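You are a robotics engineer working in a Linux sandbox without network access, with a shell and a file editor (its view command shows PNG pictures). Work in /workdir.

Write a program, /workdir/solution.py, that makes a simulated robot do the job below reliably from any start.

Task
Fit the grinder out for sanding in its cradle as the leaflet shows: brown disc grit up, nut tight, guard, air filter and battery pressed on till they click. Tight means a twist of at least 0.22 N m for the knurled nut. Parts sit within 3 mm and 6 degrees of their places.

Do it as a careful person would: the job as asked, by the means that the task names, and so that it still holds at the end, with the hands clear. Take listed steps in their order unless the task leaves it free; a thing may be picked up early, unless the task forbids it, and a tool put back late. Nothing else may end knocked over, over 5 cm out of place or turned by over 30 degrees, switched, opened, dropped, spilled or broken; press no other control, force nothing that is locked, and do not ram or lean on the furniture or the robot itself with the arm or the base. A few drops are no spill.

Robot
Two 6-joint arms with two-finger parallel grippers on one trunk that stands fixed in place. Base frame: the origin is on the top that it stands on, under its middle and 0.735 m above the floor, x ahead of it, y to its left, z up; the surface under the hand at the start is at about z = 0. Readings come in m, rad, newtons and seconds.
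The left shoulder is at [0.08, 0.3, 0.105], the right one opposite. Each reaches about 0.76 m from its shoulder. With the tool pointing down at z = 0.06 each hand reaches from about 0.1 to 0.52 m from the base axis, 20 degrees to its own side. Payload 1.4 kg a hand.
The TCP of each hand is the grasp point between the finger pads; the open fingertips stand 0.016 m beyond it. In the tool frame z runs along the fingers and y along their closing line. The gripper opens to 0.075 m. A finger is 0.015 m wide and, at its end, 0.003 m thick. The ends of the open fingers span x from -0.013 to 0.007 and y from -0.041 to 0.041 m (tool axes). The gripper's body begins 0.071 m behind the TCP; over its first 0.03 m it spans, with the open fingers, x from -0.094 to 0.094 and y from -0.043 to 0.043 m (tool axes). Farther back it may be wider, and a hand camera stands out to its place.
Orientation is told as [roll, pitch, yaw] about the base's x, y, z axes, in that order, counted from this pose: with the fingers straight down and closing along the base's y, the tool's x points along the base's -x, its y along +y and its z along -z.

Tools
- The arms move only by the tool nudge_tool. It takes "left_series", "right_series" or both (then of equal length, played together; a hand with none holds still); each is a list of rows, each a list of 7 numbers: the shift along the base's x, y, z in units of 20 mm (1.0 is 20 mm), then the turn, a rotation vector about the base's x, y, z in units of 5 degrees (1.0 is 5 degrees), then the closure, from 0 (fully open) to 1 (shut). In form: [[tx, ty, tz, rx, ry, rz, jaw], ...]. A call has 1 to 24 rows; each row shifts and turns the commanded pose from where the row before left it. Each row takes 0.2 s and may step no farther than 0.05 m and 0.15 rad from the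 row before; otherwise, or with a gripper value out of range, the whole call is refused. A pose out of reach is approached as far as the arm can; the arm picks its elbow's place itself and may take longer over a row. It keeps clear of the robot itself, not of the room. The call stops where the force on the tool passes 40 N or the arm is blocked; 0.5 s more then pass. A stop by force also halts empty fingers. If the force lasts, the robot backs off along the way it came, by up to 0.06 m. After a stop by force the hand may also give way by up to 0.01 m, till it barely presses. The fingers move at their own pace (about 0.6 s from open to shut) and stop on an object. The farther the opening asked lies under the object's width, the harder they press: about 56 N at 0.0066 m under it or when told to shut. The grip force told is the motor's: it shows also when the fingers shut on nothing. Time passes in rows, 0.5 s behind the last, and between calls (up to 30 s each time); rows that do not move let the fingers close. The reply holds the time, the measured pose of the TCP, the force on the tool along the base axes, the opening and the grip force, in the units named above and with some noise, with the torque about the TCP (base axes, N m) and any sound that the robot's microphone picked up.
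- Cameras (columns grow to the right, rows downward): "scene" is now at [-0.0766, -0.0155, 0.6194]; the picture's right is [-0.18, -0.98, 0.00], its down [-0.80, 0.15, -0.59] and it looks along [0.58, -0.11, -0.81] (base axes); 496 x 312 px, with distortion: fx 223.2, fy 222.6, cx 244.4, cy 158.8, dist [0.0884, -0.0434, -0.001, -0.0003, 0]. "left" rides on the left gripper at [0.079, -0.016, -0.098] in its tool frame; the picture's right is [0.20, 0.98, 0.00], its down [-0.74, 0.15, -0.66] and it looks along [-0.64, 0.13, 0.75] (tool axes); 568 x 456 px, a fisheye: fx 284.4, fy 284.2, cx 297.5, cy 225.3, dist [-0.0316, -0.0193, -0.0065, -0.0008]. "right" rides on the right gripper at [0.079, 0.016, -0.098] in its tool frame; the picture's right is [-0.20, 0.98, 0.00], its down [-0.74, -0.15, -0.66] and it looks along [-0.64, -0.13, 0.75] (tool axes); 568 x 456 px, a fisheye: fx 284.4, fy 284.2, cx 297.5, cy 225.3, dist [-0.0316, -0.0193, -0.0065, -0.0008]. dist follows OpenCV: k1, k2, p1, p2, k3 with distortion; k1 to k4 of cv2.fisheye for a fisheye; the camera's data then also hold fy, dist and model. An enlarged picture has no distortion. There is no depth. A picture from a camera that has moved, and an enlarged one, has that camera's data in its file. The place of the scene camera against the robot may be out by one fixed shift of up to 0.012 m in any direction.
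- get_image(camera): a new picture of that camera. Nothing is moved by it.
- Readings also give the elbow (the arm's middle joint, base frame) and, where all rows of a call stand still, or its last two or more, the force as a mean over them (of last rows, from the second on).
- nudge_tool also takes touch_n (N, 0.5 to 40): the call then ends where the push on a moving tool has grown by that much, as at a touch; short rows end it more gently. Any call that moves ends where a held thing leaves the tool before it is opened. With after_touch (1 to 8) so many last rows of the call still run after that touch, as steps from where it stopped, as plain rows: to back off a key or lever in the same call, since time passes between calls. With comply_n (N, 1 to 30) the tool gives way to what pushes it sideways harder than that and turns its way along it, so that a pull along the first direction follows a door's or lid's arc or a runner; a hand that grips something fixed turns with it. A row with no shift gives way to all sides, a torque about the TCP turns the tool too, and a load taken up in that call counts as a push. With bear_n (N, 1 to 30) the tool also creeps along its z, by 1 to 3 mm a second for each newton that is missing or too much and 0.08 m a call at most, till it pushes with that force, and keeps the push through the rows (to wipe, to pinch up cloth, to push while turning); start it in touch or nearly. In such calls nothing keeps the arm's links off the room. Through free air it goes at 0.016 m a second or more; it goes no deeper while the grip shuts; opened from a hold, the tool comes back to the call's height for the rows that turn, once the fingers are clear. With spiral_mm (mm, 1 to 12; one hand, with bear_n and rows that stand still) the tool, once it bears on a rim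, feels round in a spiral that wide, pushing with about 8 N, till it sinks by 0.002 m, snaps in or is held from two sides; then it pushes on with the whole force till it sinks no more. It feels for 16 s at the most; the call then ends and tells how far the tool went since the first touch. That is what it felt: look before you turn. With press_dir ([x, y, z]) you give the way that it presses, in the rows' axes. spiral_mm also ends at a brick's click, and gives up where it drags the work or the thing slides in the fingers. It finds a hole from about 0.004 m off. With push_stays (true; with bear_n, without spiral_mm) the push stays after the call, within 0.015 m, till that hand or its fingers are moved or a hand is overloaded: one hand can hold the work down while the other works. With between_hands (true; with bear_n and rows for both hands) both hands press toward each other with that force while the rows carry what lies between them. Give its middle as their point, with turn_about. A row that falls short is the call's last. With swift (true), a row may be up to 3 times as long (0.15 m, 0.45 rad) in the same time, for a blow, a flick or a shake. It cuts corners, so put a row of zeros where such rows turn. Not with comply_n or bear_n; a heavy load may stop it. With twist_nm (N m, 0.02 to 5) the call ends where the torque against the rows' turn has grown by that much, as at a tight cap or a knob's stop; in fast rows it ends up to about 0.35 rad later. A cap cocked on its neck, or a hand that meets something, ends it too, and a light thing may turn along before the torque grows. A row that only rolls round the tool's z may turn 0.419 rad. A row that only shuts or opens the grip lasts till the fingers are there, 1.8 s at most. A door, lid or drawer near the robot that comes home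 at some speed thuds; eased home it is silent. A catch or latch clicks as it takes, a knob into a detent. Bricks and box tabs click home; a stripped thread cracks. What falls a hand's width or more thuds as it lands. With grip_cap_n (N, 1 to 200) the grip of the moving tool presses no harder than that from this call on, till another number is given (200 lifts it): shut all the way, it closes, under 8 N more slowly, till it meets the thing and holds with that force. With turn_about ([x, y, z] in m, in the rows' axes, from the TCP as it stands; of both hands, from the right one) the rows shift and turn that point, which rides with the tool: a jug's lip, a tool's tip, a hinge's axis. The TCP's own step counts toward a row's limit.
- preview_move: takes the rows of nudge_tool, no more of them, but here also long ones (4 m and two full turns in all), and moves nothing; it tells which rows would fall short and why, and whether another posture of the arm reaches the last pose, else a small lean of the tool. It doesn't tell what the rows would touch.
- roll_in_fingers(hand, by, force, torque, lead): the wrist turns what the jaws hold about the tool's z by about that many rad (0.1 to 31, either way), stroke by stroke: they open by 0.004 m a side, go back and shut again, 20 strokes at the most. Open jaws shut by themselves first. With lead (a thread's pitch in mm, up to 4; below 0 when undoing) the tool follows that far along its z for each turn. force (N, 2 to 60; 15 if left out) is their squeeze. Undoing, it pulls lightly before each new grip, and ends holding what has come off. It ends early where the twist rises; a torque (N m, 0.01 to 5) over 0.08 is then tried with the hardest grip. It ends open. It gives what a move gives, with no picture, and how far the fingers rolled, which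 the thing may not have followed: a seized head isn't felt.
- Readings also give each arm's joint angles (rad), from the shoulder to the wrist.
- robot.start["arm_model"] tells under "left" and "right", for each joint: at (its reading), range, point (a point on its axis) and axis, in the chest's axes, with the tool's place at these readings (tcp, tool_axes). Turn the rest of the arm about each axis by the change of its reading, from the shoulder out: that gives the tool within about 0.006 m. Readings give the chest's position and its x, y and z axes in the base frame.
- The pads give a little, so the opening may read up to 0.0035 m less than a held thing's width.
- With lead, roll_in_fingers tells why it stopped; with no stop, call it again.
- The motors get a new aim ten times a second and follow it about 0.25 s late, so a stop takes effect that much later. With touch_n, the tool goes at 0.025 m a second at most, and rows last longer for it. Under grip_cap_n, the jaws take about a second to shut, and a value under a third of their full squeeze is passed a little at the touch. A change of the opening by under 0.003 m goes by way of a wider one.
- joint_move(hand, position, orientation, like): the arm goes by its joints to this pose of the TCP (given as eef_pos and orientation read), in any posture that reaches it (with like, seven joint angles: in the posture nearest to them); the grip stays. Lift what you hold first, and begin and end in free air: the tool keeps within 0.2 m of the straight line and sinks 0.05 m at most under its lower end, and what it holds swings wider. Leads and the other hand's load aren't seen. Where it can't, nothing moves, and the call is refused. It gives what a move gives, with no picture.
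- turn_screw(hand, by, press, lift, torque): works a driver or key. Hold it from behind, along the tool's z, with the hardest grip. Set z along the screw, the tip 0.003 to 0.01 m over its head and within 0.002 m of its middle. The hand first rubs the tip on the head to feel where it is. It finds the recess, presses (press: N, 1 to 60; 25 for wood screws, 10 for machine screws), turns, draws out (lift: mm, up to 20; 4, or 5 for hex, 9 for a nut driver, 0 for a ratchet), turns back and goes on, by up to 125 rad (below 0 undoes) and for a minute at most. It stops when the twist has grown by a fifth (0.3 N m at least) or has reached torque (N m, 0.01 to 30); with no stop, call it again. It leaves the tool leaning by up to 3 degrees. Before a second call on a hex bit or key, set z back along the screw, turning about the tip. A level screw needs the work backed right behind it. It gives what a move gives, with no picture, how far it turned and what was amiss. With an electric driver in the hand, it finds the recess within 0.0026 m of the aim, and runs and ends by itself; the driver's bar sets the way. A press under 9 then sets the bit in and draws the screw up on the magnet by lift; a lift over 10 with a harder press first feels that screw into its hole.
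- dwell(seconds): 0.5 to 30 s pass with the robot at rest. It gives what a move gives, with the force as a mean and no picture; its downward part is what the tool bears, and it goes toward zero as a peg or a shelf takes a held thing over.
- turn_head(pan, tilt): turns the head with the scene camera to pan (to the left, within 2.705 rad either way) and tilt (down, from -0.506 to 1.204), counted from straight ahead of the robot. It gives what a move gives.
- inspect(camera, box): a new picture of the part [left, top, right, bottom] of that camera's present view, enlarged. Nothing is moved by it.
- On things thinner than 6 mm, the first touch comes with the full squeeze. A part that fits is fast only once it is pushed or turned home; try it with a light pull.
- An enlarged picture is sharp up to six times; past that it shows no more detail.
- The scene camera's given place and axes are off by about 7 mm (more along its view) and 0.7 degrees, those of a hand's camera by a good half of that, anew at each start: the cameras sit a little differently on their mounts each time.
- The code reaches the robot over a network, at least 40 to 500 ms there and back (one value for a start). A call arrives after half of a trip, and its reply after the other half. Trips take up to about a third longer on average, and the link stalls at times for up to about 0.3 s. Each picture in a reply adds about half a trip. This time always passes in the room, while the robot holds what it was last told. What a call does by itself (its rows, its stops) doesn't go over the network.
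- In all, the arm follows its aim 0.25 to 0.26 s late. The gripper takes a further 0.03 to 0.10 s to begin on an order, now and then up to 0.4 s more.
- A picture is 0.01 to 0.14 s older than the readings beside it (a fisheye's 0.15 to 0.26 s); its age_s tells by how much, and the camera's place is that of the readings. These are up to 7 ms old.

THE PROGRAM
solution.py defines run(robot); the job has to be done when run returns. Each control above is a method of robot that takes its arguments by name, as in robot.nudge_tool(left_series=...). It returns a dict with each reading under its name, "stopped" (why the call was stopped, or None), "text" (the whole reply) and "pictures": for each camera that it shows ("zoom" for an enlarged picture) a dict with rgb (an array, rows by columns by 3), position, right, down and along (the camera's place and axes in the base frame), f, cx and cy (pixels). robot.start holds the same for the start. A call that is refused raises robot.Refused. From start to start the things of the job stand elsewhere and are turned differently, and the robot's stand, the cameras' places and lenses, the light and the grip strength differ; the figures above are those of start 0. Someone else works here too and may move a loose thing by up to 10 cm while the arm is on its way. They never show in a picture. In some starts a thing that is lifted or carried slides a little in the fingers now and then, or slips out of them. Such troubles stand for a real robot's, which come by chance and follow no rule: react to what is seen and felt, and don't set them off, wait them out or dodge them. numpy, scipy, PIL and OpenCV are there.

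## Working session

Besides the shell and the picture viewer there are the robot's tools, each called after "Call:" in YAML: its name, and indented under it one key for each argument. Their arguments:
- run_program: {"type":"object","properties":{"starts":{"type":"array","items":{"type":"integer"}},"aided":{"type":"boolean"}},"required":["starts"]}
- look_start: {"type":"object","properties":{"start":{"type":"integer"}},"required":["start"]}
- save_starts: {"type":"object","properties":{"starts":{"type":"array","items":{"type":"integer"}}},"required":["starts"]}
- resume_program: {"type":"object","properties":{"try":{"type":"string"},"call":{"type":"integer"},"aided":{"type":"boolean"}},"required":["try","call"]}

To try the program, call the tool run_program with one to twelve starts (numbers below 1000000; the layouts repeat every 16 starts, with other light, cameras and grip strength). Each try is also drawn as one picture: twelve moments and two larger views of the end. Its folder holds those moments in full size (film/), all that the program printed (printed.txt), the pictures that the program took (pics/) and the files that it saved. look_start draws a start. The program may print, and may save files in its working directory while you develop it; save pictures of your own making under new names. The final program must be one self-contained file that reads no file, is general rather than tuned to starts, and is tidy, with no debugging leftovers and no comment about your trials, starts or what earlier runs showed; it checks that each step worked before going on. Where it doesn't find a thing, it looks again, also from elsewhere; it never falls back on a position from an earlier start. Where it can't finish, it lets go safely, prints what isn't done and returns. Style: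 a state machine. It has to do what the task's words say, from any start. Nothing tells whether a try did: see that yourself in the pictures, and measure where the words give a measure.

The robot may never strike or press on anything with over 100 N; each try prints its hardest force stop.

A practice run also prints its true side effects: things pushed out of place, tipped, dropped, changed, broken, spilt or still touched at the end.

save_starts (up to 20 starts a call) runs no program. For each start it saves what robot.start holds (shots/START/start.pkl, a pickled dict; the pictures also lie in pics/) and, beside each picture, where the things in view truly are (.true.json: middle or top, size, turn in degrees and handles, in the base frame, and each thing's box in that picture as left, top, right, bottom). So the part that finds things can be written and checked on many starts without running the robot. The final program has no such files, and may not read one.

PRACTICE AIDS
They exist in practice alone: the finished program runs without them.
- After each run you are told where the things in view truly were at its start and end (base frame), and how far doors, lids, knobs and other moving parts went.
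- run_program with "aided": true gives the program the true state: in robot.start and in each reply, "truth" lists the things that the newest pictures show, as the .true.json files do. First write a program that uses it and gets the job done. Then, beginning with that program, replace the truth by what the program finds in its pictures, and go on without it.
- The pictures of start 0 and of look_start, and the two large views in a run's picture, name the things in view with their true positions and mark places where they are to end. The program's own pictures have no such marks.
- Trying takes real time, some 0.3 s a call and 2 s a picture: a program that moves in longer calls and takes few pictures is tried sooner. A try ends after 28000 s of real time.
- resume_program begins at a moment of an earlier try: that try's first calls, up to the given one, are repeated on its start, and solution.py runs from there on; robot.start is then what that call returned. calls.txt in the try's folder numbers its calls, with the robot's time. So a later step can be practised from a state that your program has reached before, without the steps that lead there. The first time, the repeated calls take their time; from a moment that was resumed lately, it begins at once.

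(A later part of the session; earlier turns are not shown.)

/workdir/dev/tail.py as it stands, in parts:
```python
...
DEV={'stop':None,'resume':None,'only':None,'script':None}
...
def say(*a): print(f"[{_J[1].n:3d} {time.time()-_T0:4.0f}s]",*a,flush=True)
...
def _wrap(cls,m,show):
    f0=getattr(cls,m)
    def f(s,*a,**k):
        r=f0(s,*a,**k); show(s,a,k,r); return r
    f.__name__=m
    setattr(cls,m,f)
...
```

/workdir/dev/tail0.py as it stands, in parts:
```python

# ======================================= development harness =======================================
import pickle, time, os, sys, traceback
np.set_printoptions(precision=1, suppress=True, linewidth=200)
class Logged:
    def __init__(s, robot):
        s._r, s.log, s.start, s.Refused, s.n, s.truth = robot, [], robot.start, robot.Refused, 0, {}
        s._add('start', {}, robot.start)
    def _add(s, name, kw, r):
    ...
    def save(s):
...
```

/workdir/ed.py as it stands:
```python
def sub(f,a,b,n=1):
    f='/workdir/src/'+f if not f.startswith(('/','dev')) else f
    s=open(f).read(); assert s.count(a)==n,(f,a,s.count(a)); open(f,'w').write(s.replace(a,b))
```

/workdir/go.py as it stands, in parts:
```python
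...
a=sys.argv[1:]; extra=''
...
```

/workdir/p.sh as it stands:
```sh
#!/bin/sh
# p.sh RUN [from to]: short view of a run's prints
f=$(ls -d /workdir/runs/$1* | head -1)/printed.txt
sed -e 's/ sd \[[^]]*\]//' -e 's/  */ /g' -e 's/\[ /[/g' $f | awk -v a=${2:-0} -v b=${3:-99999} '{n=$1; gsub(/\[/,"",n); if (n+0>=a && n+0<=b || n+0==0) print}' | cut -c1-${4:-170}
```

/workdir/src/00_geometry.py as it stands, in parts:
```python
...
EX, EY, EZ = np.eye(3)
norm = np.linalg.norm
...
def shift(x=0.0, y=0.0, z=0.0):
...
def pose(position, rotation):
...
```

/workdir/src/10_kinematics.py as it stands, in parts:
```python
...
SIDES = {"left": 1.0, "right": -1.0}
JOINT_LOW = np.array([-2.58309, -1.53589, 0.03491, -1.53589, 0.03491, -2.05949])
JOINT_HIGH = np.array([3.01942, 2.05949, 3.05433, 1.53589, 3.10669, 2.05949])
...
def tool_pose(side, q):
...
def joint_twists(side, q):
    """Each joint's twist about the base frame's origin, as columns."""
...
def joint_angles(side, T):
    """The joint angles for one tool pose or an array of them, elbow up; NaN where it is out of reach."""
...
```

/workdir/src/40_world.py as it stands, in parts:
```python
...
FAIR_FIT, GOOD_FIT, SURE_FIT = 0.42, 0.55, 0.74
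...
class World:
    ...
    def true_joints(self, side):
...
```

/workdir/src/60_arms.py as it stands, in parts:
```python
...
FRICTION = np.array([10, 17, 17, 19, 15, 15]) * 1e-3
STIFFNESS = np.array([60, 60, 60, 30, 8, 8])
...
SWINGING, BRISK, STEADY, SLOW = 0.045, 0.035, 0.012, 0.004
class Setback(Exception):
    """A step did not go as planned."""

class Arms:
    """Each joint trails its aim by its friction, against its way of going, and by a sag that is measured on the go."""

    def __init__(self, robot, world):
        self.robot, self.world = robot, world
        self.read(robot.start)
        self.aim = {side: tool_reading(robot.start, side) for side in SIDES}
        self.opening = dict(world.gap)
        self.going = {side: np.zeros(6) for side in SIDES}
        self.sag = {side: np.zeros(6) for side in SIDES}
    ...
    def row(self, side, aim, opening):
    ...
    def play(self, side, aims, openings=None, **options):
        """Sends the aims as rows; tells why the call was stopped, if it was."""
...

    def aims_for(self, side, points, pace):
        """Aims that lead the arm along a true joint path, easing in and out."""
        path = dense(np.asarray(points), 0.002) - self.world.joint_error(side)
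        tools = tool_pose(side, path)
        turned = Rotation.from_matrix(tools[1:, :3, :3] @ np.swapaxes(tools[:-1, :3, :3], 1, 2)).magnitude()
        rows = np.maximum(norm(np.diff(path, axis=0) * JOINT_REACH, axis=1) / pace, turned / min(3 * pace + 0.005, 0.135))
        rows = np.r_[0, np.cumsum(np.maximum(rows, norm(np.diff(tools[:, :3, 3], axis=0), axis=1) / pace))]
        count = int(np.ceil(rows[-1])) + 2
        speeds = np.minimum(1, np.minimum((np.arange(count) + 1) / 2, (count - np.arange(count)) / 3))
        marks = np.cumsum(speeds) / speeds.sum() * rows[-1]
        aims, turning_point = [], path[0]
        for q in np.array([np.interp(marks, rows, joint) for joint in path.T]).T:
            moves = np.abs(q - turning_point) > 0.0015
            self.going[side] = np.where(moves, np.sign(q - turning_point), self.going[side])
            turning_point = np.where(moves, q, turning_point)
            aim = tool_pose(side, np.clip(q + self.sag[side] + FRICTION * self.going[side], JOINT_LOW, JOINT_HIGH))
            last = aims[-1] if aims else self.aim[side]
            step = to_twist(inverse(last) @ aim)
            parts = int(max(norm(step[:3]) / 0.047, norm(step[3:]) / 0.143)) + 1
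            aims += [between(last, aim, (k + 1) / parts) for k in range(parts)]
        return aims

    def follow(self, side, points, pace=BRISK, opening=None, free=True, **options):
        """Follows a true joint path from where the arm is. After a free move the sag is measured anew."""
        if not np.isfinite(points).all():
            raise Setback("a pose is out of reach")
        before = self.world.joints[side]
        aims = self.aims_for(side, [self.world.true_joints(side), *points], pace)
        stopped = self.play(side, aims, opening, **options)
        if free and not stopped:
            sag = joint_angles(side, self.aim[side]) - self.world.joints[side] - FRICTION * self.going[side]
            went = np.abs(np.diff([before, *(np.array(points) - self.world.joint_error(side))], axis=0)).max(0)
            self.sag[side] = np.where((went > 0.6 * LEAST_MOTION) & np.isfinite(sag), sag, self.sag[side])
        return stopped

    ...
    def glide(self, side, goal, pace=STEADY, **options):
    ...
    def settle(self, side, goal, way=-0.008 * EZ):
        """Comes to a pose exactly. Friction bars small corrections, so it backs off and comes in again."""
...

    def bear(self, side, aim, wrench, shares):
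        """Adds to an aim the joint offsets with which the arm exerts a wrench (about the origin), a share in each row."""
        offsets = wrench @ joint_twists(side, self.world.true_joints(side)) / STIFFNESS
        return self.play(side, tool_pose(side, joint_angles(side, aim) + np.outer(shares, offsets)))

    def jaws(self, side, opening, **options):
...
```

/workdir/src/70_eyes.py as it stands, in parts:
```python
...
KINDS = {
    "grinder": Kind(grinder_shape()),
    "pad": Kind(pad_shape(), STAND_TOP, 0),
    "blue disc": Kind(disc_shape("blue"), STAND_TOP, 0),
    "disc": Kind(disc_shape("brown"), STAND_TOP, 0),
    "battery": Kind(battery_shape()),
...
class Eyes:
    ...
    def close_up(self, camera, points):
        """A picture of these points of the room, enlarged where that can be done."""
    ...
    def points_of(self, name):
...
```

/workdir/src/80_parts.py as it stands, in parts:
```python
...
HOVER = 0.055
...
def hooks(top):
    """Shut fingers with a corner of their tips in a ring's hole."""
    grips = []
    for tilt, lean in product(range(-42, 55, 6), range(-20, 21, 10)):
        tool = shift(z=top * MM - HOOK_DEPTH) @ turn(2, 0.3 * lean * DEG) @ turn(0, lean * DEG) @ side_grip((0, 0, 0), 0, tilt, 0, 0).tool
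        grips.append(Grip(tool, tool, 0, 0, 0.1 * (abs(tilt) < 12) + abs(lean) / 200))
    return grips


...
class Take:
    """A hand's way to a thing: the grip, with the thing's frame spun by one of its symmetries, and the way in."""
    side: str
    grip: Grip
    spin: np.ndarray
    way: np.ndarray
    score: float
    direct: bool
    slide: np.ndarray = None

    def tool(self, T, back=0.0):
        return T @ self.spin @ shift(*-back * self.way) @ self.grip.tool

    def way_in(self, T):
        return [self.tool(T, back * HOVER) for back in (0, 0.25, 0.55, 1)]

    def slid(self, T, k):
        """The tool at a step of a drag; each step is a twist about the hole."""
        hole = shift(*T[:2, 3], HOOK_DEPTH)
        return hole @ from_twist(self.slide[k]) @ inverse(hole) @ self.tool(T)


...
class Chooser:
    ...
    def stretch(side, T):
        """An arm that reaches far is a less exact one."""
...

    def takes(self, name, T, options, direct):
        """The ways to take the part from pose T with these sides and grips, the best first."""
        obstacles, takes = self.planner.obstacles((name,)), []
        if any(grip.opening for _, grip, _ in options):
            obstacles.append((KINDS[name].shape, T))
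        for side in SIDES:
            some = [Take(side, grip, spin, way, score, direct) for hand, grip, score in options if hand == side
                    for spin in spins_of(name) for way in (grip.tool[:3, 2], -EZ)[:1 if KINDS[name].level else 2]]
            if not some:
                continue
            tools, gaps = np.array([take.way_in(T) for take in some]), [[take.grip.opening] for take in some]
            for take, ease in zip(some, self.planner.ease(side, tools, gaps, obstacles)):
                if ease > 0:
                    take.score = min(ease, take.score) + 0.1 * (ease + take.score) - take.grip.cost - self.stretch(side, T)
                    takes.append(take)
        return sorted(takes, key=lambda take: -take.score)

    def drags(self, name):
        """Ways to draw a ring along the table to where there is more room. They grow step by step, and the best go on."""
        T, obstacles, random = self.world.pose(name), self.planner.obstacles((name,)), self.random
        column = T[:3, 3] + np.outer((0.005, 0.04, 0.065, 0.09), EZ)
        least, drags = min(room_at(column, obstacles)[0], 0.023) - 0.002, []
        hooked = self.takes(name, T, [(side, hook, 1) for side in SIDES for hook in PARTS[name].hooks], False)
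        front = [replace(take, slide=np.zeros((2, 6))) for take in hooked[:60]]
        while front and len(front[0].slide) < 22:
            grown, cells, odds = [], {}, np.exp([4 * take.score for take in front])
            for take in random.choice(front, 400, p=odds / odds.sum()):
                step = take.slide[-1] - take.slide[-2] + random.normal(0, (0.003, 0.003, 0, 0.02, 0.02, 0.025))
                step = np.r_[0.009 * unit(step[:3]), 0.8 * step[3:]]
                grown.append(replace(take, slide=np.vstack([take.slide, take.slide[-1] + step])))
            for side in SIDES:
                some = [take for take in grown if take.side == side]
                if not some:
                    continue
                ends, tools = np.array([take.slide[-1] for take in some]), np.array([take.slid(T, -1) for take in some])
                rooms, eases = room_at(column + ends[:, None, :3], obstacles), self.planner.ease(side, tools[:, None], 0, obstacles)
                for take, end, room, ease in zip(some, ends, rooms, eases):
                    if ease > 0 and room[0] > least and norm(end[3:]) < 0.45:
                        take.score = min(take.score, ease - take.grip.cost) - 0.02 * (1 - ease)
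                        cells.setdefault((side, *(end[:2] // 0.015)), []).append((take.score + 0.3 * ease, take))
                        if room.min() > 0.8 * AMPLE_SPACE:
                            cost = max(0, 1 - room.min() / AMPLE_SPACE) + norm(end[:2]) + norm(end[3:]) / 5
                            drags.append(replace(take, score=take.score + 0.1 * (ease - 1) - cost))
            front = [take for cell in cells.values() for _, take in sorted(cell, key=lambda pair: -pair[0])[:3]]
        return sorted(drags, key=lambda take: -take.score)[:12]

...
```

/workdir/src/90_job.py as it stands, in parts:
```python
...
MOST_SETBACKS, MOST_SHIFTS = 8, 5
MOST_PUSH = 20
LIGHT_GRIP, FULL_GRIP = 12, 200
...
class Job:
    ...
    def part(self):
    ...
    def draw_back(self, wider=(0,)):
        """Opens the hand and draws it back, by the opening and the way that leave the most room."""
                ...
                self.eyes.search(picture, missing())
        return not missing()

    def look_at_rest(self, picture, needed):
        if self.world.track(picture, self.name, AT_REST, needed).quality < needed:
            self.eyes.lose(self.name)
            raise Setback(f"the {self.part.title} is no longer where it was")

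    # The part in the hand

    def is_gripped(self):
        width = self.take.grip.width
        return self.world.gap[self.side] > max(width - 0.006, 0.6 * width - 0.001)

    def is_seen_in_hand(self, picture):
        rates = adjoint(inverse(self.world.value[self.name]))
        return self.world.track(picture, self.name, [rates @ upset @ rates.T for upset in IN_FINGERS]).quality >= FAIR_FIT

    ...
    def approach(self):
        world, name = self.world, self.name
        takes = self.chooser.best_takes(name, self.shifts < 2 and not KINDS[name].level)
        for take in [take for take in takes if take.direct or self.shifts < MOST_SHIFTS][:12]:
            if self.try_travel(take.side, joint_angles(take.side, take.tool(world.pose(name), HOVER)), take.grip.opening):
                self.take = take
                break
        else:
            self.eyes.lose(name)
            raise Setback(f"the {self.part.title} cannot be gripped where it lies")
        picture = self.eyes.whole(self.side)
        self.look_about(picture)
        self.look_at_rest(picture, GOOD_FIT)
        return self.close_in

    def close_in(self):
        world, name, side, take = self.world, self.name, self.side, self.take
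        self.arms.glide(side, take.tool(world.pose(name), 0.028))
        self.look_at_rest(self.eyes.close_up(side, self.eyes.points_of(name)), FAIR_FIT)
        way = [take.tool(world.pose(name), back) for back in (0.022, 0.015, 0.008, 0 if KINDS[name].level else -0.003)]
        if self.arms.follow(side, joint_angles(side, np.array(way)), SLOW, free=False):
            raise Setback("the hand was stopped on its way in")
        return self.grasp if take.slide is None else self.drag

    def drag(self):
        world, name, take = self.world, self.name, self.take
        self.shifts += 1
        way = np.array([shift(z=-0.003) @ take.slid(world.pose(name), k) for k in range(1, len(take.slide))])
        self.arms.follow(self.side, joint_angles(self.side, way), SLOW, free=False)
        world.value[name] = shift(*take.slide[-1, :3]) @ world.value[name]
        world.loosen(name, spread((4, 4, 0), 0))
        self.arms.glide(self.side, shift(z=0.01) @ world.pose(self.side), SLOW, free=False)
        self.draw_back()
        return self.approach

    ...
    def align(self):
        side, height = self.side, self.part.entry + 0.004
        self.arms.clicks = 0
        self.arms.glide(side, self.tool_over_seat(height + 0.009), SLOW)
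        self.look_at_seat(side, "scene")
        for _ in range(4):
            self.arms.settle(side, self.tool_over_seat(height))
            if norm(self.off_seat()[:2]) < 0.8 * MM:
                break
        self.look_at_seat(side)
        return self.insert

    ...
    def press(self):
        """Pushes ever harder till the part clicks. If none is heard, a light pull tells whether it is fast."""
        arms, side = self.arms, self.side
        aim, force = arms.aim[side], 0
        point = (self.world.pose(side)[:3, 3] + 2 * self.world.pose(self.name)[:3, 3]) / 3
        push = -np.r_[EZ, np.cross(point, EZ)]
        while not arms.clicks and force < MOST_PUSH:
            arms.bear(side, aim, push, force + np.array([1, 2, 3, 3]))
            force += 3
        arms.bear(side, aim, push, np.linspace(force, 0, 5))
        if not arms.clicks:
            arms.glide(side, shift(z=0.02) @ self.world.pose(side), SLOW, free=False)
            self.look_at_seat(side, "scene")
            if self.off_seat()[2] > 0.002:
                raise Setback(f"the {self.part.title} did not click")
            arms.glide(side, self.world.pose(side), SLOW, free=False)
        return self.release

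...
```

```bash
cd /workdir; cat > /tmp/e.py <<'EOF'
from ed import sub
# takes can be rated anew
sub('80_parts.py','''    direct: bool
    slide: np.ndarray = None
''','''    direct: bool
    ease: float = 0.0
    slide: np.ndarray = None
''')
sub('80_parts.py','''        return [self.tool(T, back * HOVER) for back in (0, 0.25, 0.55, 1)]
''','''        return [self.tool(T, back * HOVER) for back in (0, 0.25, 0.55, 1)]

    def way_on(self, T):
        return [] if self.slide is None else [self.slid(T, k) for k in range(1, len(self.slide))]
''')
sub('80_parts.py','''    def takes(self, name, T, options, direct):
        """The ways to take the part from pose T with these sides and grips, the best first."""
        obstacles, takes = self.planner.obstacles((name,)), []
        if any(grip.opening for _, grip, _ in options):
            obstacles.append((KINDS[name].shape, T))
        for side in SIDES:
            some = [Take(side, grip, spin, way, score, direct) for hand, grip, score in options if hand == side
                    for spin in spins_of(name) for way in (grip.tool[:3, 2], -EZ)[:1 if KINDS[name].level else 2]]
            if not some:
                continue
            tools, gaps = np.array([take.way_in(T) for take in some]), [[take.grip.opening] for take in some]
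            for take, ease in zip(some, self.planner.ease(side, tools, gaps, obstacles)):
                if ease > 0:
                    take.score = min(ease, take.score) + 0.1 * (ease + take.score) - take.grip.cost - self.stretch(side, T)
                    takes.append(take)
        return sorted(takes, key=lambda take: -take.score)
''','''    def take_ease(self, name, T, takes):
        """How easily one hand goes through each of these takes of the part at pose T."""
        obstacles = self.planner.obstacles((name,)) + [(KINDS[name].shape, T)] * bool(takes[0].grip.opening)
        tools = np.array([take.way_in(T) + take.way_on(T) for take in takes])
        return self.planner.ease(takes[0].side, tools, [[take.grip.opening] for take in takes], obstacles)

    def takes(self, name, T, options, direct):
        """The ways to take the part from pose T with these sides and grips, the best first."""
        takes = []
        for side in SIDES:
            some = [Take(side, grip, spin, way, score, direct) for hand, grip, score in options if hand == side
                    for spin in spins_of(name) for way in (grip.tool[:3, 2], -EZ)[:1 if KINDS[name].level else 2]]
            for take, ease in zip(some, self.take_ease(name, T, some) if some else ()):
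                if ease > 0:
                    score = min(ease, take.score) + 0.1 * (ease + take.score) - take.grip.cost - self.stretch(side, T)
                    takes.append(replace(take, score=score, ease=ease))
        return sorted(takes, key=lambda take: -take.score)
''')
sub('80_parts.py','''                        take.score = min(take.score, ease - take.grip.cost) - 0.02 * (1 - ease)
''','''                        take.score, take.ease = min(take.score, ease - take.grip.cost) - 0.02 * (1 - ease), min(take.ease, ease)
''')
sub('80_parts.py','0.1 * (abs(tilt) < 12) + abs(lean) / 200','0.15 * (abs(tilt) < 18) + abs(lean) / 200')
# a push along a path
sub('60_arms.py','''    def aims_for(self, side, points, pace):
        """Aims that lead the arm along a true joint path, easing in and out."""''','''    def aims_for(self, side, points, pace, push=0.0):
        """Aims that lead the arm along a true joint path, easing in and out, while the tool pushes down."""''')
sub('60_arms.py','''            aim = tool_pose(side, np.clip(q + self.sag[side] + FRICTION * self.going[side], JOINT_LOW, JOINT_HIGH))
''','''            lead = self.sag[side] + FRICTION * self.going[side] + push * yielding(side, q, tool_pose(side, q)[:3, 3])
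            aim = tool_pose(side, np.clip(q + lead, JOINT_LOW, JOINT_HIGH))
''')
sub('60_arms.py','''class Arms:
''','''def yielding(side, q, point):
    """By how much the joints' aims have to lead for each newton that is to push down through a point."""
    return -np.r_[EZ, np.cross(point, EZ)] @ joint_twists(side, q) / STIFFNESS


class Arms:
''')
sub('60_arms.py','free=True, **options):','free=True, push=0.0):')
sub('60_arms.py','''*points], pace)
        stopped = self.play(side, aims, opening, **options)''','''*points], pace, push)
        stopped = self.play(side, aims, opening)''')
sub('60_arms.py','''    def bear(self, side, aim, wrench, shares):
        """Adds to an aim the joint offsets with which the arm exerts a wrench (about the origin), a share in each row."""
        offsets = wrench @ joint_twists(side, self.world.true_joints(side)) / STIFFNESS
        return self.play(side, tool_pose(side, joint_angles(side, aim) + np.outer(shares, offsets)))
''','''    def bear(self, side, aim, point, forces):
        """From an aim on, pushes down through a point with one of the forces in each row."""
        leads = np.outer(forces, yielding(side, self.world.true_joints(side), point))
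        return self.play(side, tool_pose(side, joint_angles(side, aim) + leads))
''')
sub('90_job.py','''        push = -np.r_[EZ, np.cross(point, EZ)]
''','')
sub('90_job.py','arms.bear(side, aim, push, force','arms.bear(side, aim, point, force')
sub('90_job.py','arms.bear(side, aim, push, np.lin','arms.bear(side, aim, point, np.lin')
sub('90_job.py','''    # The part in the hand
''','''    def take_still_suits(self):
        return self.chooser.take_ease(self.name, self.world.pose(self.name), [self.take])[0] > 0.7 * min(self.take.ease, 0.8)

    # The part in the hand
''')
sub('90_job.py','''        self.look_at_rest(picture, GOOD_FIT)
        return self.close_in

    def close_in(self):
        world, name, side, take = self.world, self.name, self.side, self.take
        self.arms.glide(side, take.tool(world.pose(name), 0.028))
        self.look_at_rest(self.eyes.close_up(side, self.eyes.points_of(name)), FAIR_FIT)
        way = [take.tool(world.pose(name), back) for back in (0.022, 0.015, 0.008, 0 if KINDS[name].level else -0.003)]
        if self.arms.follow(side, joint_angles(side, np.array(way)), SLOW, free=False):
''','''        self.look_at_rest(picture, GOOD_FIT)
        return self.close_in if self.take_still_suits() else self.approach

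    def close_in(self):
        world, name, side, take = self.world, self.name, self.side, self.take
        self.arms.glide(side, take.tool(world.pose(name), 0.034))
        self.look_at_rest(self.eyes.close_up(side, self.eyes.points_of(name)), FAIR_FIT)
        if not self.take_still_suits():
            self.draw_back()
            return self.approach
        way = np.array([take.tool(world.pose(name), back) for back in (0.02, 0.013, 0.006, 0 if KINDS[name].level else -0.003)])
        for _ in range(3):
            self.arms.settle(side, way[0], way[1, :3, 3] - way[0, :3, 3])
            if norm((world.pose(side) - way[0])[:3, 3]) < 0.002:
                break
        if self.arms.follow(side, joint_angles(side, way[1:]), SLOW, free=False):
''')
sub('90_job.py','''        way = np.array([shift(z=-0.003) @ take.slid(world.pose(name), k) for k in range(1, len(take.slide))])
        self.arms.follow(self.side, joint_angles(self.side, way), SLOW, free=False)
''','''        way = joint_angles(self.side, np.array(take.way_on(world.pose(name))))
        self.arms.follow(self.side, way, SLOW, free=False, push=DRAG_PUSH)
''')
sub('90_job.py','MOST_PUSH = 20','DRAG_PUSH, MOST_PUSH = 3, 20')
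sub('90_job.py','''self.part.entry + 0.004
''','''self.part.entry + 0.005
''')
EOF
python3 /tmp/e.py; grep -n "\.follow(\|\.glide(" src/*.py | grep -v "free=\|STEADY)\|SLOW)\|SWINGING)" 
```

```text
src/60_arms.py:103:        return self.follow(side, self.straight(side, self.world.pose(side), goal), pace, **options)
src/90_job.py:65:        if way is not None and self.arms.follow(side, way[1:], opening=opening):
src/90_job.py:232:            self.arms.follow(side, [np.r_[self.world.joints[side][0], PARK[1:]], PARK])
src/90_job.py:261:        self.arms.glide(side, take.tool(world.pose(name), 0.034))
```

```bash
cd /workdir; cat > /tmp/e.py <<'EOF'
from ed import sub
sub('90_job.py','''    def take_still_suits(self):
        return self.chooser.take_ease(self.name, self.world.pose(self.name), [self.take])[0] > 0.7 * min(self.take.ease, 0.8)

''','')
sub('90_job.py','''            raise Setback(f"the {self.part.title} is no longer where it was")
''','''            raise Setback(f"the {self.part.title} is no longer where it was")
        if self.chooser.take_ease(self.name, self.world.pose(self.name), [self.take]) < 0.6 * self.take.ease - 0.02:
            raise Setback(f"the {self.part.title} has less room than it seemed")
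''')
sub('90_job.py','''        return self.close_in if self.take_still_suits() else self.approach
''','''        return self.close_in
''')
sub('90_job.py','''        self.arms.glide(side, take.tool(world.pose(name), 0.034))
        self.look_at_rest(self.eyes.close_up(side, self.eyes.points_of(name)), FAIR_FIT)
        if not self.take_still_suits():
            self.draw_back()
            return self.approach
        way = np.array([take.tool(world.pose(name), back) for back in (0.02, 0.013, 0.006, 0 if KINDS[name].level else -0.003)])
        for _ in range(3):
            self.arms.settle(side, way[0], way[1, :3, 3] - way[0, :3, 3])
            if norm((world.pose(side) - way[0])[:3, 3]) < 0.002:
                break
''','''        self.arms.glide(side, take.tool(world.pose(name), 0.028))
        self.look_at_rest(self.eyes.close_up(side, self.eyes.points_of(name)), FAIR_FIT)
        way = np.array([take.tool(world.pose(name), back) for back in (0.026, 0.018, 0.009, 0 if KINDS[name].level else -0.003)])
        for _ in range(3):
            self.arms.settle(side, way[0], way[1, :3, 3] - way[0, :3, 3])
            if norm((world.pose(side) - way[0])[:3, 3]) < 0.002:
                break
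''')
EOF
python3 /tmp/e.py; cat >> dev/tail.py <<'EOF'
_wrap(Arms,'settle',lambda s,a,k,r: say('  settle miss',(s.world.pose(a[0])-a[1])[:3,3]*1000))
def _lost(J,s):
    J.nf=getattr(J,'nf',0)+1 if s=='take_stock' and J.name not in J.world.shapes else getattr(J,'nf',0) if s=='find' else 0
    return J.nf>3
DEV['stop']=_lost
EOF
./go.py; python3 -c "import solution"
```

```text
(no output)
```

Call:
run_program:
  starts: [4]
  aided: true

```text
start 4: the program ran to its end; ended at 1041 s after 393 calls; force stops 0; side effects: none; picture: runs/025_start4/film.png
truly, at the start (base frame, m): steel flange middle [0.266, 0.071, 0.004], turned -172.0 degrees; red backing pad middle [0.28, 0.24, 0.069], turned -90.0 degrees; brown sanding disc middle [0.42, 0.24, 0.061], turned -90.0 degrees; black guard middle [0.118, -0.108, 0.027], turned 0.0 degrees; knurled nut middle [0.312, -0.285, 0.007], turned 119.0 degrees; orange air filter middle [0.536, -0.317, 0.022], turned -178.0 degrees; battery pack middle [0.418, -0.188, 0.05], turned -3.0 degrees; blue sanding disc middle [0.36, 0.37, 0.061], turned -90.0 degrees; cordless grinder middle [0.411, -0.006, 0.096], turned -90.0 degrees; torch middle [0.67, 0.44, 0.022], turned -102.0 degrees; lid middle [0.67, -0.47, 0.153], turned -80.0 degrees; penetrating oil can middle [0.67, -0.47, 0.081], turned -80.0 degrees; leaflet middle [0.625, 0.035, 0.133], turned -95.0 degrees
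truly, at the end (base frame, m): red backing pad middle [0.36, 0.091, 0.143], turned 6.0 degrees; brown sanding disc middle [0.36, 0.091, 0.153], turned 17.0 degrees; black guard middle [0.359, 0.08, 0.132], turned -90.0 degrees; knurled nut middle [0.359, 0.091, 0.16], turned 133.0 degrees; orange air filter middle [0.536, -0.317, 0.022], turned -178.0 degrees; battery pack middle [0.418, -0.188, 0.05], turned -3.0 degrees; blue sanding disc middle [0.36, 0.37, 0.061], turned -90.0 degrees; lid middle [0.67, -0.47, 0.153], turned -80.0 degrees; penetrating oil can middle [0.67, -0.47, 0.081], turned -80.0 degrees
 [-0.2 -0.7 -0.7] sd [0.4 0.3 0.3] lean 0.9 yaw 150.0 TRUE [360.  91. 160.] z153 tilt 0 yaw 136.0 gap 55.9 F [8.7 5.5 6.5]
[373 1676s]   twist 0.48 raw 0.33 hand [  2.2 -10.1 156.8]  off [-0.2 -0.7 -0.7] sd [0.4 0.3 0.3] lean 0.9 yaw 150.0 TRUE [363.  91. 160.] z153 tilt 2 yaw 132.0 gap 36.5 F [ -4.4 -10.1  -6. ]
[375 1686s] == screw ['nut'] right  off [-0.2 -0.7 -0.7] sd [0.4 0.3 0.3] lean 0.9 yaw 150.0 TRUE [359.  91. 160.] z153 tilt 0 yaw 133.0 gap 56.3 F [-8.  -5.2 -5.3]
[376 1689s] SETBACK the nut is not between the fingers
Setback: the nut is not between the fingers.
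[376 1689s] == take_stock ['nut'] right  off [-0.2 -0.7 -0.7] sd [0.4 0.3 0.3] lean 0.9 yaw 150.0 TRUE [359.  91. 160.] z153 tilt 0 yaw 133.0 gap 0.0 F [-8.4 -7.  -4.7]
[380 1703s] == reach_nut ['nut'] right  off [-0.2 -0.7 -0.7] sd [0.4 0.3 0.3] lean 0.9 yaw 150.0 TRUE [359.  91. 160.] z153 tilt 0 yaw 133.0 gap 6.1 F [6.8 6.5 5.9]
[383 1706s]     track right grinder q0.00 n0 d [0. 0. 0.] [0. 0. 0.]
[383 1707s]     track right nut q0.73 n101 d [ 1.  -0.3 -0.9] [0.2 0.8 0. ]
[383 1707s]   on_seat ('right', np.float64(0.1523479188057618)) True  off [-0.2  0.2 -1.4] sd [0.5 0.6 1. ] lean 1.0 yaw 150.0 TRUE [359.  91. 160.] z153 tilt 0 yaw 133.0 gap 55.9 F [-8.8 -6.6 -7.1]
[384 1709s]     observe right disc q0.83 n79 d [ 1.1  1.1 -0.5] [ 0.  -0.  -0.1]
[386 1712s]     track right grinder q0.00 n0 d [0. 0. 0.] [0. 0. 0.]
[386 1713s]     track right nut q0.72 n114 d [1.5 4.6 0.8] [0.5 0.4 0. ]
[386 1713s]   on_seat ('right', np.float64(0.15230357550165177)) False  off [-2.9 -2.4  0.1] sd [0.8 1.1 0.8] lean 0.6 yaw 149.9 TRUE [359.  91. 160.] z153 tilt 0 yaw 133.0 gap 55.9 F [3.4 1.8 3.5]
[387 1715s]     observe right disc q0.74 n68 d [-1.5 -0.7  0.8] [0.1 0.1 0.2]
[388 1717s]   settle miss [-1.8 -0.9 -0.9]
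[388 1717s] == screw ['nut'] right  off [-2.1 -1.1 -0.8] sd [0.6 0.5 0.3] lean 0.6 yaw 149.8 TRUE [359.  91. 160.] z153 tilt 0 yaw 133.0 gap 55.9 F [8.3 5.2 3.7]
[390 1723s]   PLAY stopped in row 14 (right hand): the held thing left the tool; the commanded pose is now the measured one ['stopped in row 14 (right hand): the held thing left the tool; the commanded pose is now the measured one']
[390 1723s] SETBACK the hand was stopped at the nut
Setback: the hand was stopped at the nut.
[390 1723s] == give_up ['nut'] right  off [-2.1 -1.1 -0.8] sd [0.6 0.5 0.3] lean 0.6 yaw 149.8 TRUE [359.  91. 160.] z153 tilt 0 yaw 133.0 gap 12.2 F [-0.5  0.8 -0.7]
Not done: knurled nut, air filter, battery.
```

```bash
cd /workdir; ./p.sh 025 0 170 150 | grep -v "track\|observe" | sed -e 's/ F \[.*//'
```

```text
[0 0s] == survey ['guard'] left TRUE [118. -108. 27.] z0 tilt 0 yaw 0.0 gap 75.2
[10 29s] == find ['guard'] left TRUE [118. -108. 27.] z0 tilt 0 yaw 0.0 gap 75.2
[10 29s] == approach ['guard'] left TRUE [118. -108. 27.] z0 tilt 0 yaw 0.0 gap 75.2
[13 55s] == close_in ['guard'] right TRUE [118. -108. 27.] z0 tilt 0 yaw 0.0 gap 24.2
[16 64s] settle miss [1.4 -0.1 -1.5]
[17 67s] settle miss [-1.4 -0.2 1.1]
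[18 71s] take right direct 0.88 miss [1.3 -0.9 2.4]
[18 71s] == grasp ['guard'] right TRUE [118. -108. 27.] z0 tilt 0 yaw 0.0 gap 24.2
[19 73s] == lift ['guard'] right TRUE [120. -109. 28.] z-1 tilt 2 yaw 2.0 gap 2.5
[21 80s] == carry ['guard'] right TRUE [113. -109. 73.] z30 tilt 13 yaw 0.0 gap 2.4
[21 80s] == set_aside ['guard'] right TRUE [113. -109. 73.] z30 tilt 13 yaw 0.0 gap 2.4
[27 112s] == approach ['guard'] right TRUE [206. -83. 27.] z0 tilt 0 yaw -19.0 gap 16.0
[29 125s] == close_in ['guard'] right TRUE [206. -83. 27.] z0 tilt 0 yaw -19.0 gap 24.3
[32 132s] settle miss [-0.4 -0.3 -0.8]
[33 134s] take right direct 0.90 miss [-1.6 0.3 3.9]
[33 134s] == grasp ['guard'] right TRUE [206. -83. 27.] z0 tilt 0 yaw -19.0 gap 24.3
[34 135s] == lift ['guard'] right TRUE [207. -83. 28.] z-3 tilt 3 yaw -19.0 gap 2.7
[36 141s] == carry ['guard'] right TRUE [202. -83. 78.] z46 tilt 4 yaw -18.0 gap 2.7
[39 151s] seat off [-0.9 -4.3 85.8] lean 3.9 yaw -0.8 TRUE [354. 78. 217.] z187 tilt 2 yaw -90.0 gap 2.4
[39 151s] == align ['guard'] right off [-0.9 -4.3 85.8] lean 3.9 yaw -0.8 TRUE [354. 78. 217.] z187 tilt 2 yaw -90.0 gap 2.4
[43 162s] seat off [0.5 1.5 32.1] lean 1.4 yaw 0.5 TRUE [362. 78. 164.] z134 tilt 2 yaw -89.0 gap 2.4
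[44 168s] settle miss [2.5 0.5 -12. ]
[45 172s] settle miss [1.3 -3. 1.1]
[46 175s] settle miss [0.4 -0.9 5.1]
[47 180s] settle miss [0.8 0.1 3.8]
[48 182s] seat off [-0.6 -0.3 23.5] lean 0.6 yaw 0.1 TRUE [360. 79. 155.] z128 tilt 0 yaw -89.0 gap 2.4
[48 182s] == insert ['guard'] right off [-0.6 -0.3 23.5] lean 0.6 yaw 0.1 TRUE [360. 79. 155.] z128 tilt 0 yaw -89.0 gap 2.4
[51 191s] seat off [-0.3 -0.1 5.4] lean 0.4 yaw 0.7 TRUE [360. 78. 137.] z110 tilt 1 yaw -89.0 gap 2.4
[54 198s] seat off [-1.1 0.5 0.9] lean 0.4 yaw 0.3 TRUE [360. 79. 133.] z105 tilt 0 yaw -89.0 gap 2.4
[54 198s] == press ['guard'] right off [-1.1 0.5 0.9] lean 0.4 yaw 0.3 TRUE [360. 79. 133.] z105 tilt 0 yaw -89.0 gap 2.4
[55 201s] PLAY None ['heard: snap']
[56 202s] == release ['guard'] right off [-0.5 0.4 0.4] lean 0.2 yaw 0.0 TRUE [360. 79. 132.] z105 tilt 0 yaw -90.0 gap 2.4
[58 207s] == verify ['guard'] right off [-0.5 0.4 0.4] lean 0.2 yaw 0.0 TRUE [360. 79. 132.] z105 tilt 0 yaw -90.0 gap 16.3
[60 210s] on_seat ('scene', 0.1049) True off [-0.3 -0.2 0.5] lean 0.2 yaw 0.5 TRUE [360. 79. 132.] z105 tilt 0 yaw -90.0 gap 16.3
[60 210s] verified
[60 211s] == find ['flange'] right TRUE [266. 71. 4.] z0 tilt 0 yaw -172.0 gap 16.3
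[60 211s] == approach ['flange'] right TRUE [266. 71. 4.] z0 tilt 0 yaw -172.0 gap 16.3
[63 220s] == close_in ['flange'] left TRUE [266. 71. 4.] z0 tilt 0 yaw -172.0 gap 54.1
[66 229s] settle miss [-2. -0.3 -1.7]
[67 231s] settle miss [1.3 -1.1 -0.2]
[68 236s] take left direct 1.01 miss [1.2 0.2 -2.2]
[68 236s] == grasp ['flange'] left TRUE [266. 71. 4.] z0 tilt 0 yaw -172.0 gap 54.1
[69 237s] == lift ['flange'] left TRUE [267. 71. 4.] z0 tilt 0 yaw -172.0 gap 36.1
[71 243s] == carry ['flange'] left TRUE [261. 73. 55.] z51 tilt 1 yaw -172.0 gap 36.1
[74 258s] seat off [-3.2 0.9 67.7] lean 0.7 yaw 30.0 TRUE [361. 93. 197.] z192 tilt 1 yaw 131.0 gap 35.8
[74 258s] == align ['flange'] left off [-3.2 0.9 67.7] lean 0.7 yaw 30.0 TRUE [361. 93. 197.] z192 tilt 1 yaw 131.0 gap 35.8
[77 265s] seat off [0.7 0. 51.4] lean 0.3 yaw 29.8 TRUE [360. 89. 181.] z176 tilt 0 yaw 131.0 gap 35.8
[78 268s] settle miss [0.8 -2.5 -2.6]
[79 271s] settle miss [-1. -0.3 0.9]
[80 274s] settle miss [-1.1 -0.1 0.3]
[81 275s] settle miss [0.1 0.8 -0.9]
[82 278s] seat off [-1. 1. 42.4] lean 0.1 yaw 30.1 TRUE [360. 91. 172.] z168 tilt 0 yaw 132.0 gap 35.8
[82 278s] == insert ['flange'] left off [-1. 1. 42.4] lean 0.1 yaw 30.1 TRUE [360. 91. 172.] z168 tilt 0 yaw 132.0 gap 35.8
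[85 286s] seat off [0.3 -0.1 30.3] lean 0.2 yaw 30.3 TRUE [359. 90. 159.] z155 tilt 1 yaw 132.0 gap 35.8
[88 299s] seat off [0.2 0.3 4.7] lean 0.5 yaw 29.6 TRUE [360. 89. 134.] z130 tilt 1 yaw 131.0 gap 35.8
[88 299s] == release ['flange'] left off [0.2 0.3 4.7] lean 0.5 yaw 29.6 TRUE [360. 89. 134.] z130 tilt 1 yaw 131.0 gap 35.8
[90 305s] == verify ['flange'] left off [0.2 0.3 4.7] lean 0.5 yaw 29.6 TRUE [360. 90. 130.] z126 tilt 0 yaw 131.0 gap 49.9
[92 312s] on_seat ('scene', 0.1258) True off [0.3 0.2 0.5] lean 1.6 yaw 30.0 TRUE [360. 90. 130.] z126 tilt 0 yaw 131.0 gap 49.9
[92 312s] verified
[92 312s] == find ['pad'] left TRUE [280. 240. 69.] z60 tilt 0 yaw -90.0 gap 49.9
[92 312s] == approach ['pad'] left TRUE [280. 240. 69.] z60 tilt 0 yaw -90.0 gap 49.9
[95 322s] == close_in ['pad'] left TRUE [280. 240. 69.] z60 tilt 0 yaw -90.0 gap 39.9
[98 331s] settle miss [-0.2 -0.7 -1.3]
[100 335s] take left direct 0.47 miss [0.1 3.8 0.8]
[100 335s] == grasp ['pad'] left TRUE [280. 240. 69.] z60 tilt 0 yaw -90.0 gap 39.9
[103 340s] == lift ['pad'] left TRUE [283. 243. 79.] z39 tilt 34 yaw -88.0 gap 8.4
[105 346s] == carry ['pad'] left TRUE [280. 243. 125.] z84 tilt 37 yaw -88.0 gap 8.4
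[108 358s] seat off [-1.6 2.5 59.7] lean 0.6 yaw -15.5 TRUE [361. 91. 202.] z192 tilt 1 yaw -132.0 gap 8.3
[108 358s] == align ['pad'] left off [-1.6 2.5 59.7] lean 0.6 yaw -15.5 TRUE [361. 91. 202.] z192 tilt 1 yaw -132.0 gap 8.3
[111 369s] seat off [1.9 1.2 43.2] lean 0.0 yaw -14.4 TRUE [359. 88. 187.] z177 tilt 1 yaw -131.0 gap 8.3
[112 373s] settle miss [0.1 -1.3 1. ]
[113 378s] settle miss [-0.6 0.7 -1.1]
[114 382s] settle miss [0.9 -0.5 -0.9]
[115 385s] settle miss [-1.4 0.3 1.5]
[116 387s] seat off [1. -0.8 35.2] lean 1.7 yaw -14.2 TRUE [357. 90. 179.] z168 tilt 3 yaw -132.0 gap 8.5
[116 387s] == insert ['pad'] left off [1. -0.8 35.2] lean 1.7 yaw -14.2 TRUE [357. 90. 179.] z168 tilt 3 yaw -132.0 gap 8.5
[119 398s] seat off [0.2 0.5 26.1] lean 1.0 yaw -15.2 TRUE [359. 91. 168.] z158 tilt 1 yaw -133.0 gap 8.5
[122 408s] seat off [-0.5 0.4 3.9] lean 1.6 yaw -13.0 TRUE [360. 91. 147.] z136 tilt 1 yaw -132.0 gap 8.6
[122 408s] == release ['pad'] left off [-0.5 0.4 3.9] lean 1.6 yaw -13.0 TRUE [360. 91. 147.] z136 tilt 1 yaw -132.0 gap 8.6
[125 412s] == verify ['pad'] left off [-0.5 0.4 3.9] lean 1.6 yaw -13.0 TRUE [360. 91. 143.] z134 tilt 0 yaw -132.0 gap 22.3
[128 417s] on_seat ('scene', 0.1338) True off [-0.4 -0. 0.5] lean 0.9 yaw -14.9 TRUE [360. 91. 143.] z134 tilt 0 yaw -132.0 gap 22.3
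[128 417s] verified
[128 417s] == find ['disc'] left TRUE [420. 240. 61.] z60 tilt 0 yaw -90.0 gap 22.3
[128 417s] == approach ['disc'] left TRUE [420. 240. 61.] z60 tilt 0 yaw -90.0 gap 22.3
[131 428s] == close_in ['disc'] left TRUE [420. 240. 61.] z60 tilt 0 yaw -90.0 gap 33.5
[134 435s] settle miss [-0.1 0.1 1.6]
[136 441s] take left direct 0.25 miss [1.3 1.2 -0.3]
[136 441s] == grasp ['disc'] left TRUE [420. 240. 61.] z60 tilt 0 yaw -90.0 gap 33.5
[139 452s] == lift ['disc'] left TRUE [418. 240. 73.] z35 tilt 37 yaw -93.0 gap 0.2
[141 457s] == carry ['disc'] left TRUE [417. 240. 127.] z89 tilt 37 yaw -93.0 gap 0.2
[144 469s] seat off [3.1 0.6 37.8] lean 7.2 yaw 30.1 TRUE [361. 87. 190.] z183 tilt 7 yaw -134.0 gap 0.2
[144 469s] == align ['disc'] left off [3.1 0.6 37.8] lean 7.2 yaw 30.1 TRUE [361. 87. 190.] z183 tilt 7 yaw -134.0 gap 0.2
[147 479s] seat off [-0.9 2. 27. ] lean 6.8 yaw 30.9 TRUE [362. 91. 179.] z170 tilt 7 yaw -134.0 gap 0.2
[148 484s] settle miss [0.4 0.8 -3.1]
[149 489s] settle miss [0.2 0.4 0.8]
[150 492s] seat off [0. 0.2 18.5] lean 7.0 yaw 29.8 TRUE [360. 89. 171.] z163 tilt 7 yaw -134.0 gap 0.2
[150 492s] == insert ['disc'] left off [0. 0.2 18.5] lean 7.0 yaw 29.8 TRUE [360. 89. 171.] z163 tilt 7 yaw -134.0 gap 0.2
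[153 499s] seat off [-0.2 -0.1 6.1] lean 6.9 yaw 30.2 TRUE [359. 90. 159.] z150 tilt 7 yaw -134.0 gap 0.2
[153 499s] == release ['disc'] left off [-0.2 -0.1 6.1] lean 6.9 yaw 30.2 TRUE [359. 90. 159.] z150 tilt 7 yaw -134.0 gap 0.2
[156 510s] == verify ['disc'] left off [-0.2 -0.1 6.1] lean 6.9 yaw 30.2 TRUE [359. 91. 153.] z152 tilt 0 yaw -134.0 gap 8.4
[159 515s] on_seat ('scene', 0.1519) True off [-0.6 -0.4 0.3] lean 1.2 yaw 30.0 TRUE [359. 91. 153.] z152 tilt 0 yaw -134.0 gap 8.4
[159 515s] verified
[159 515s] == find ['nut'] left TRUE [312. -285. 7.] z0 tilt 0 yaw 119.0 gap 8.4
[159 515s] == approach ['nut'] left TRUE [312. -285. 7.] z0 tilt 0 yaw 119.0 gap 8.4
[161 523s] == close_in ['nut'] right TRUE [312. -285. 7.] z0 tilt 0 yaw 119.0 gap 56.2
[164 528s] settle miss [2.1 0.7 0.5]
[165 529s] settle miss [-1.5 -0.4 -1.5]
[166 530s] settle miss [0.1 1. 1.3]
[167 532s] take right direct 1.18 miss [-0.3 -1. -1. ]
[167 532s] == grasp ['nut'] right TRUE [312. -285. 7.] z0 tilt 0 yaw 119.0 gap 56.1
[168 533s] == lift ['nut'] right TRUE [313. -288. 7.] z0 tilt 0 yaw 118.0 gap 38.8
[170 537s] == carry ['nut'] right TRUE [305. -289. 56.] z48 tilt 1 yaw 118.0 gap 38.8
Setback: the hand was stopped at the nut.
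Setback: the hand was stopped at the nut.
Setback: the nut is not between the fingers.
Setback: the hand was stopped at the nut.
Setback: the nut is not between the fingers.
Setback: the hand was stopped at the nut.
Setback: the hand was stopped at the nut.
Setback: the nut is not between the fingers.
Setback: the hand was stopped at the nut.
Not done: knurled nut, air filter, battery.
```

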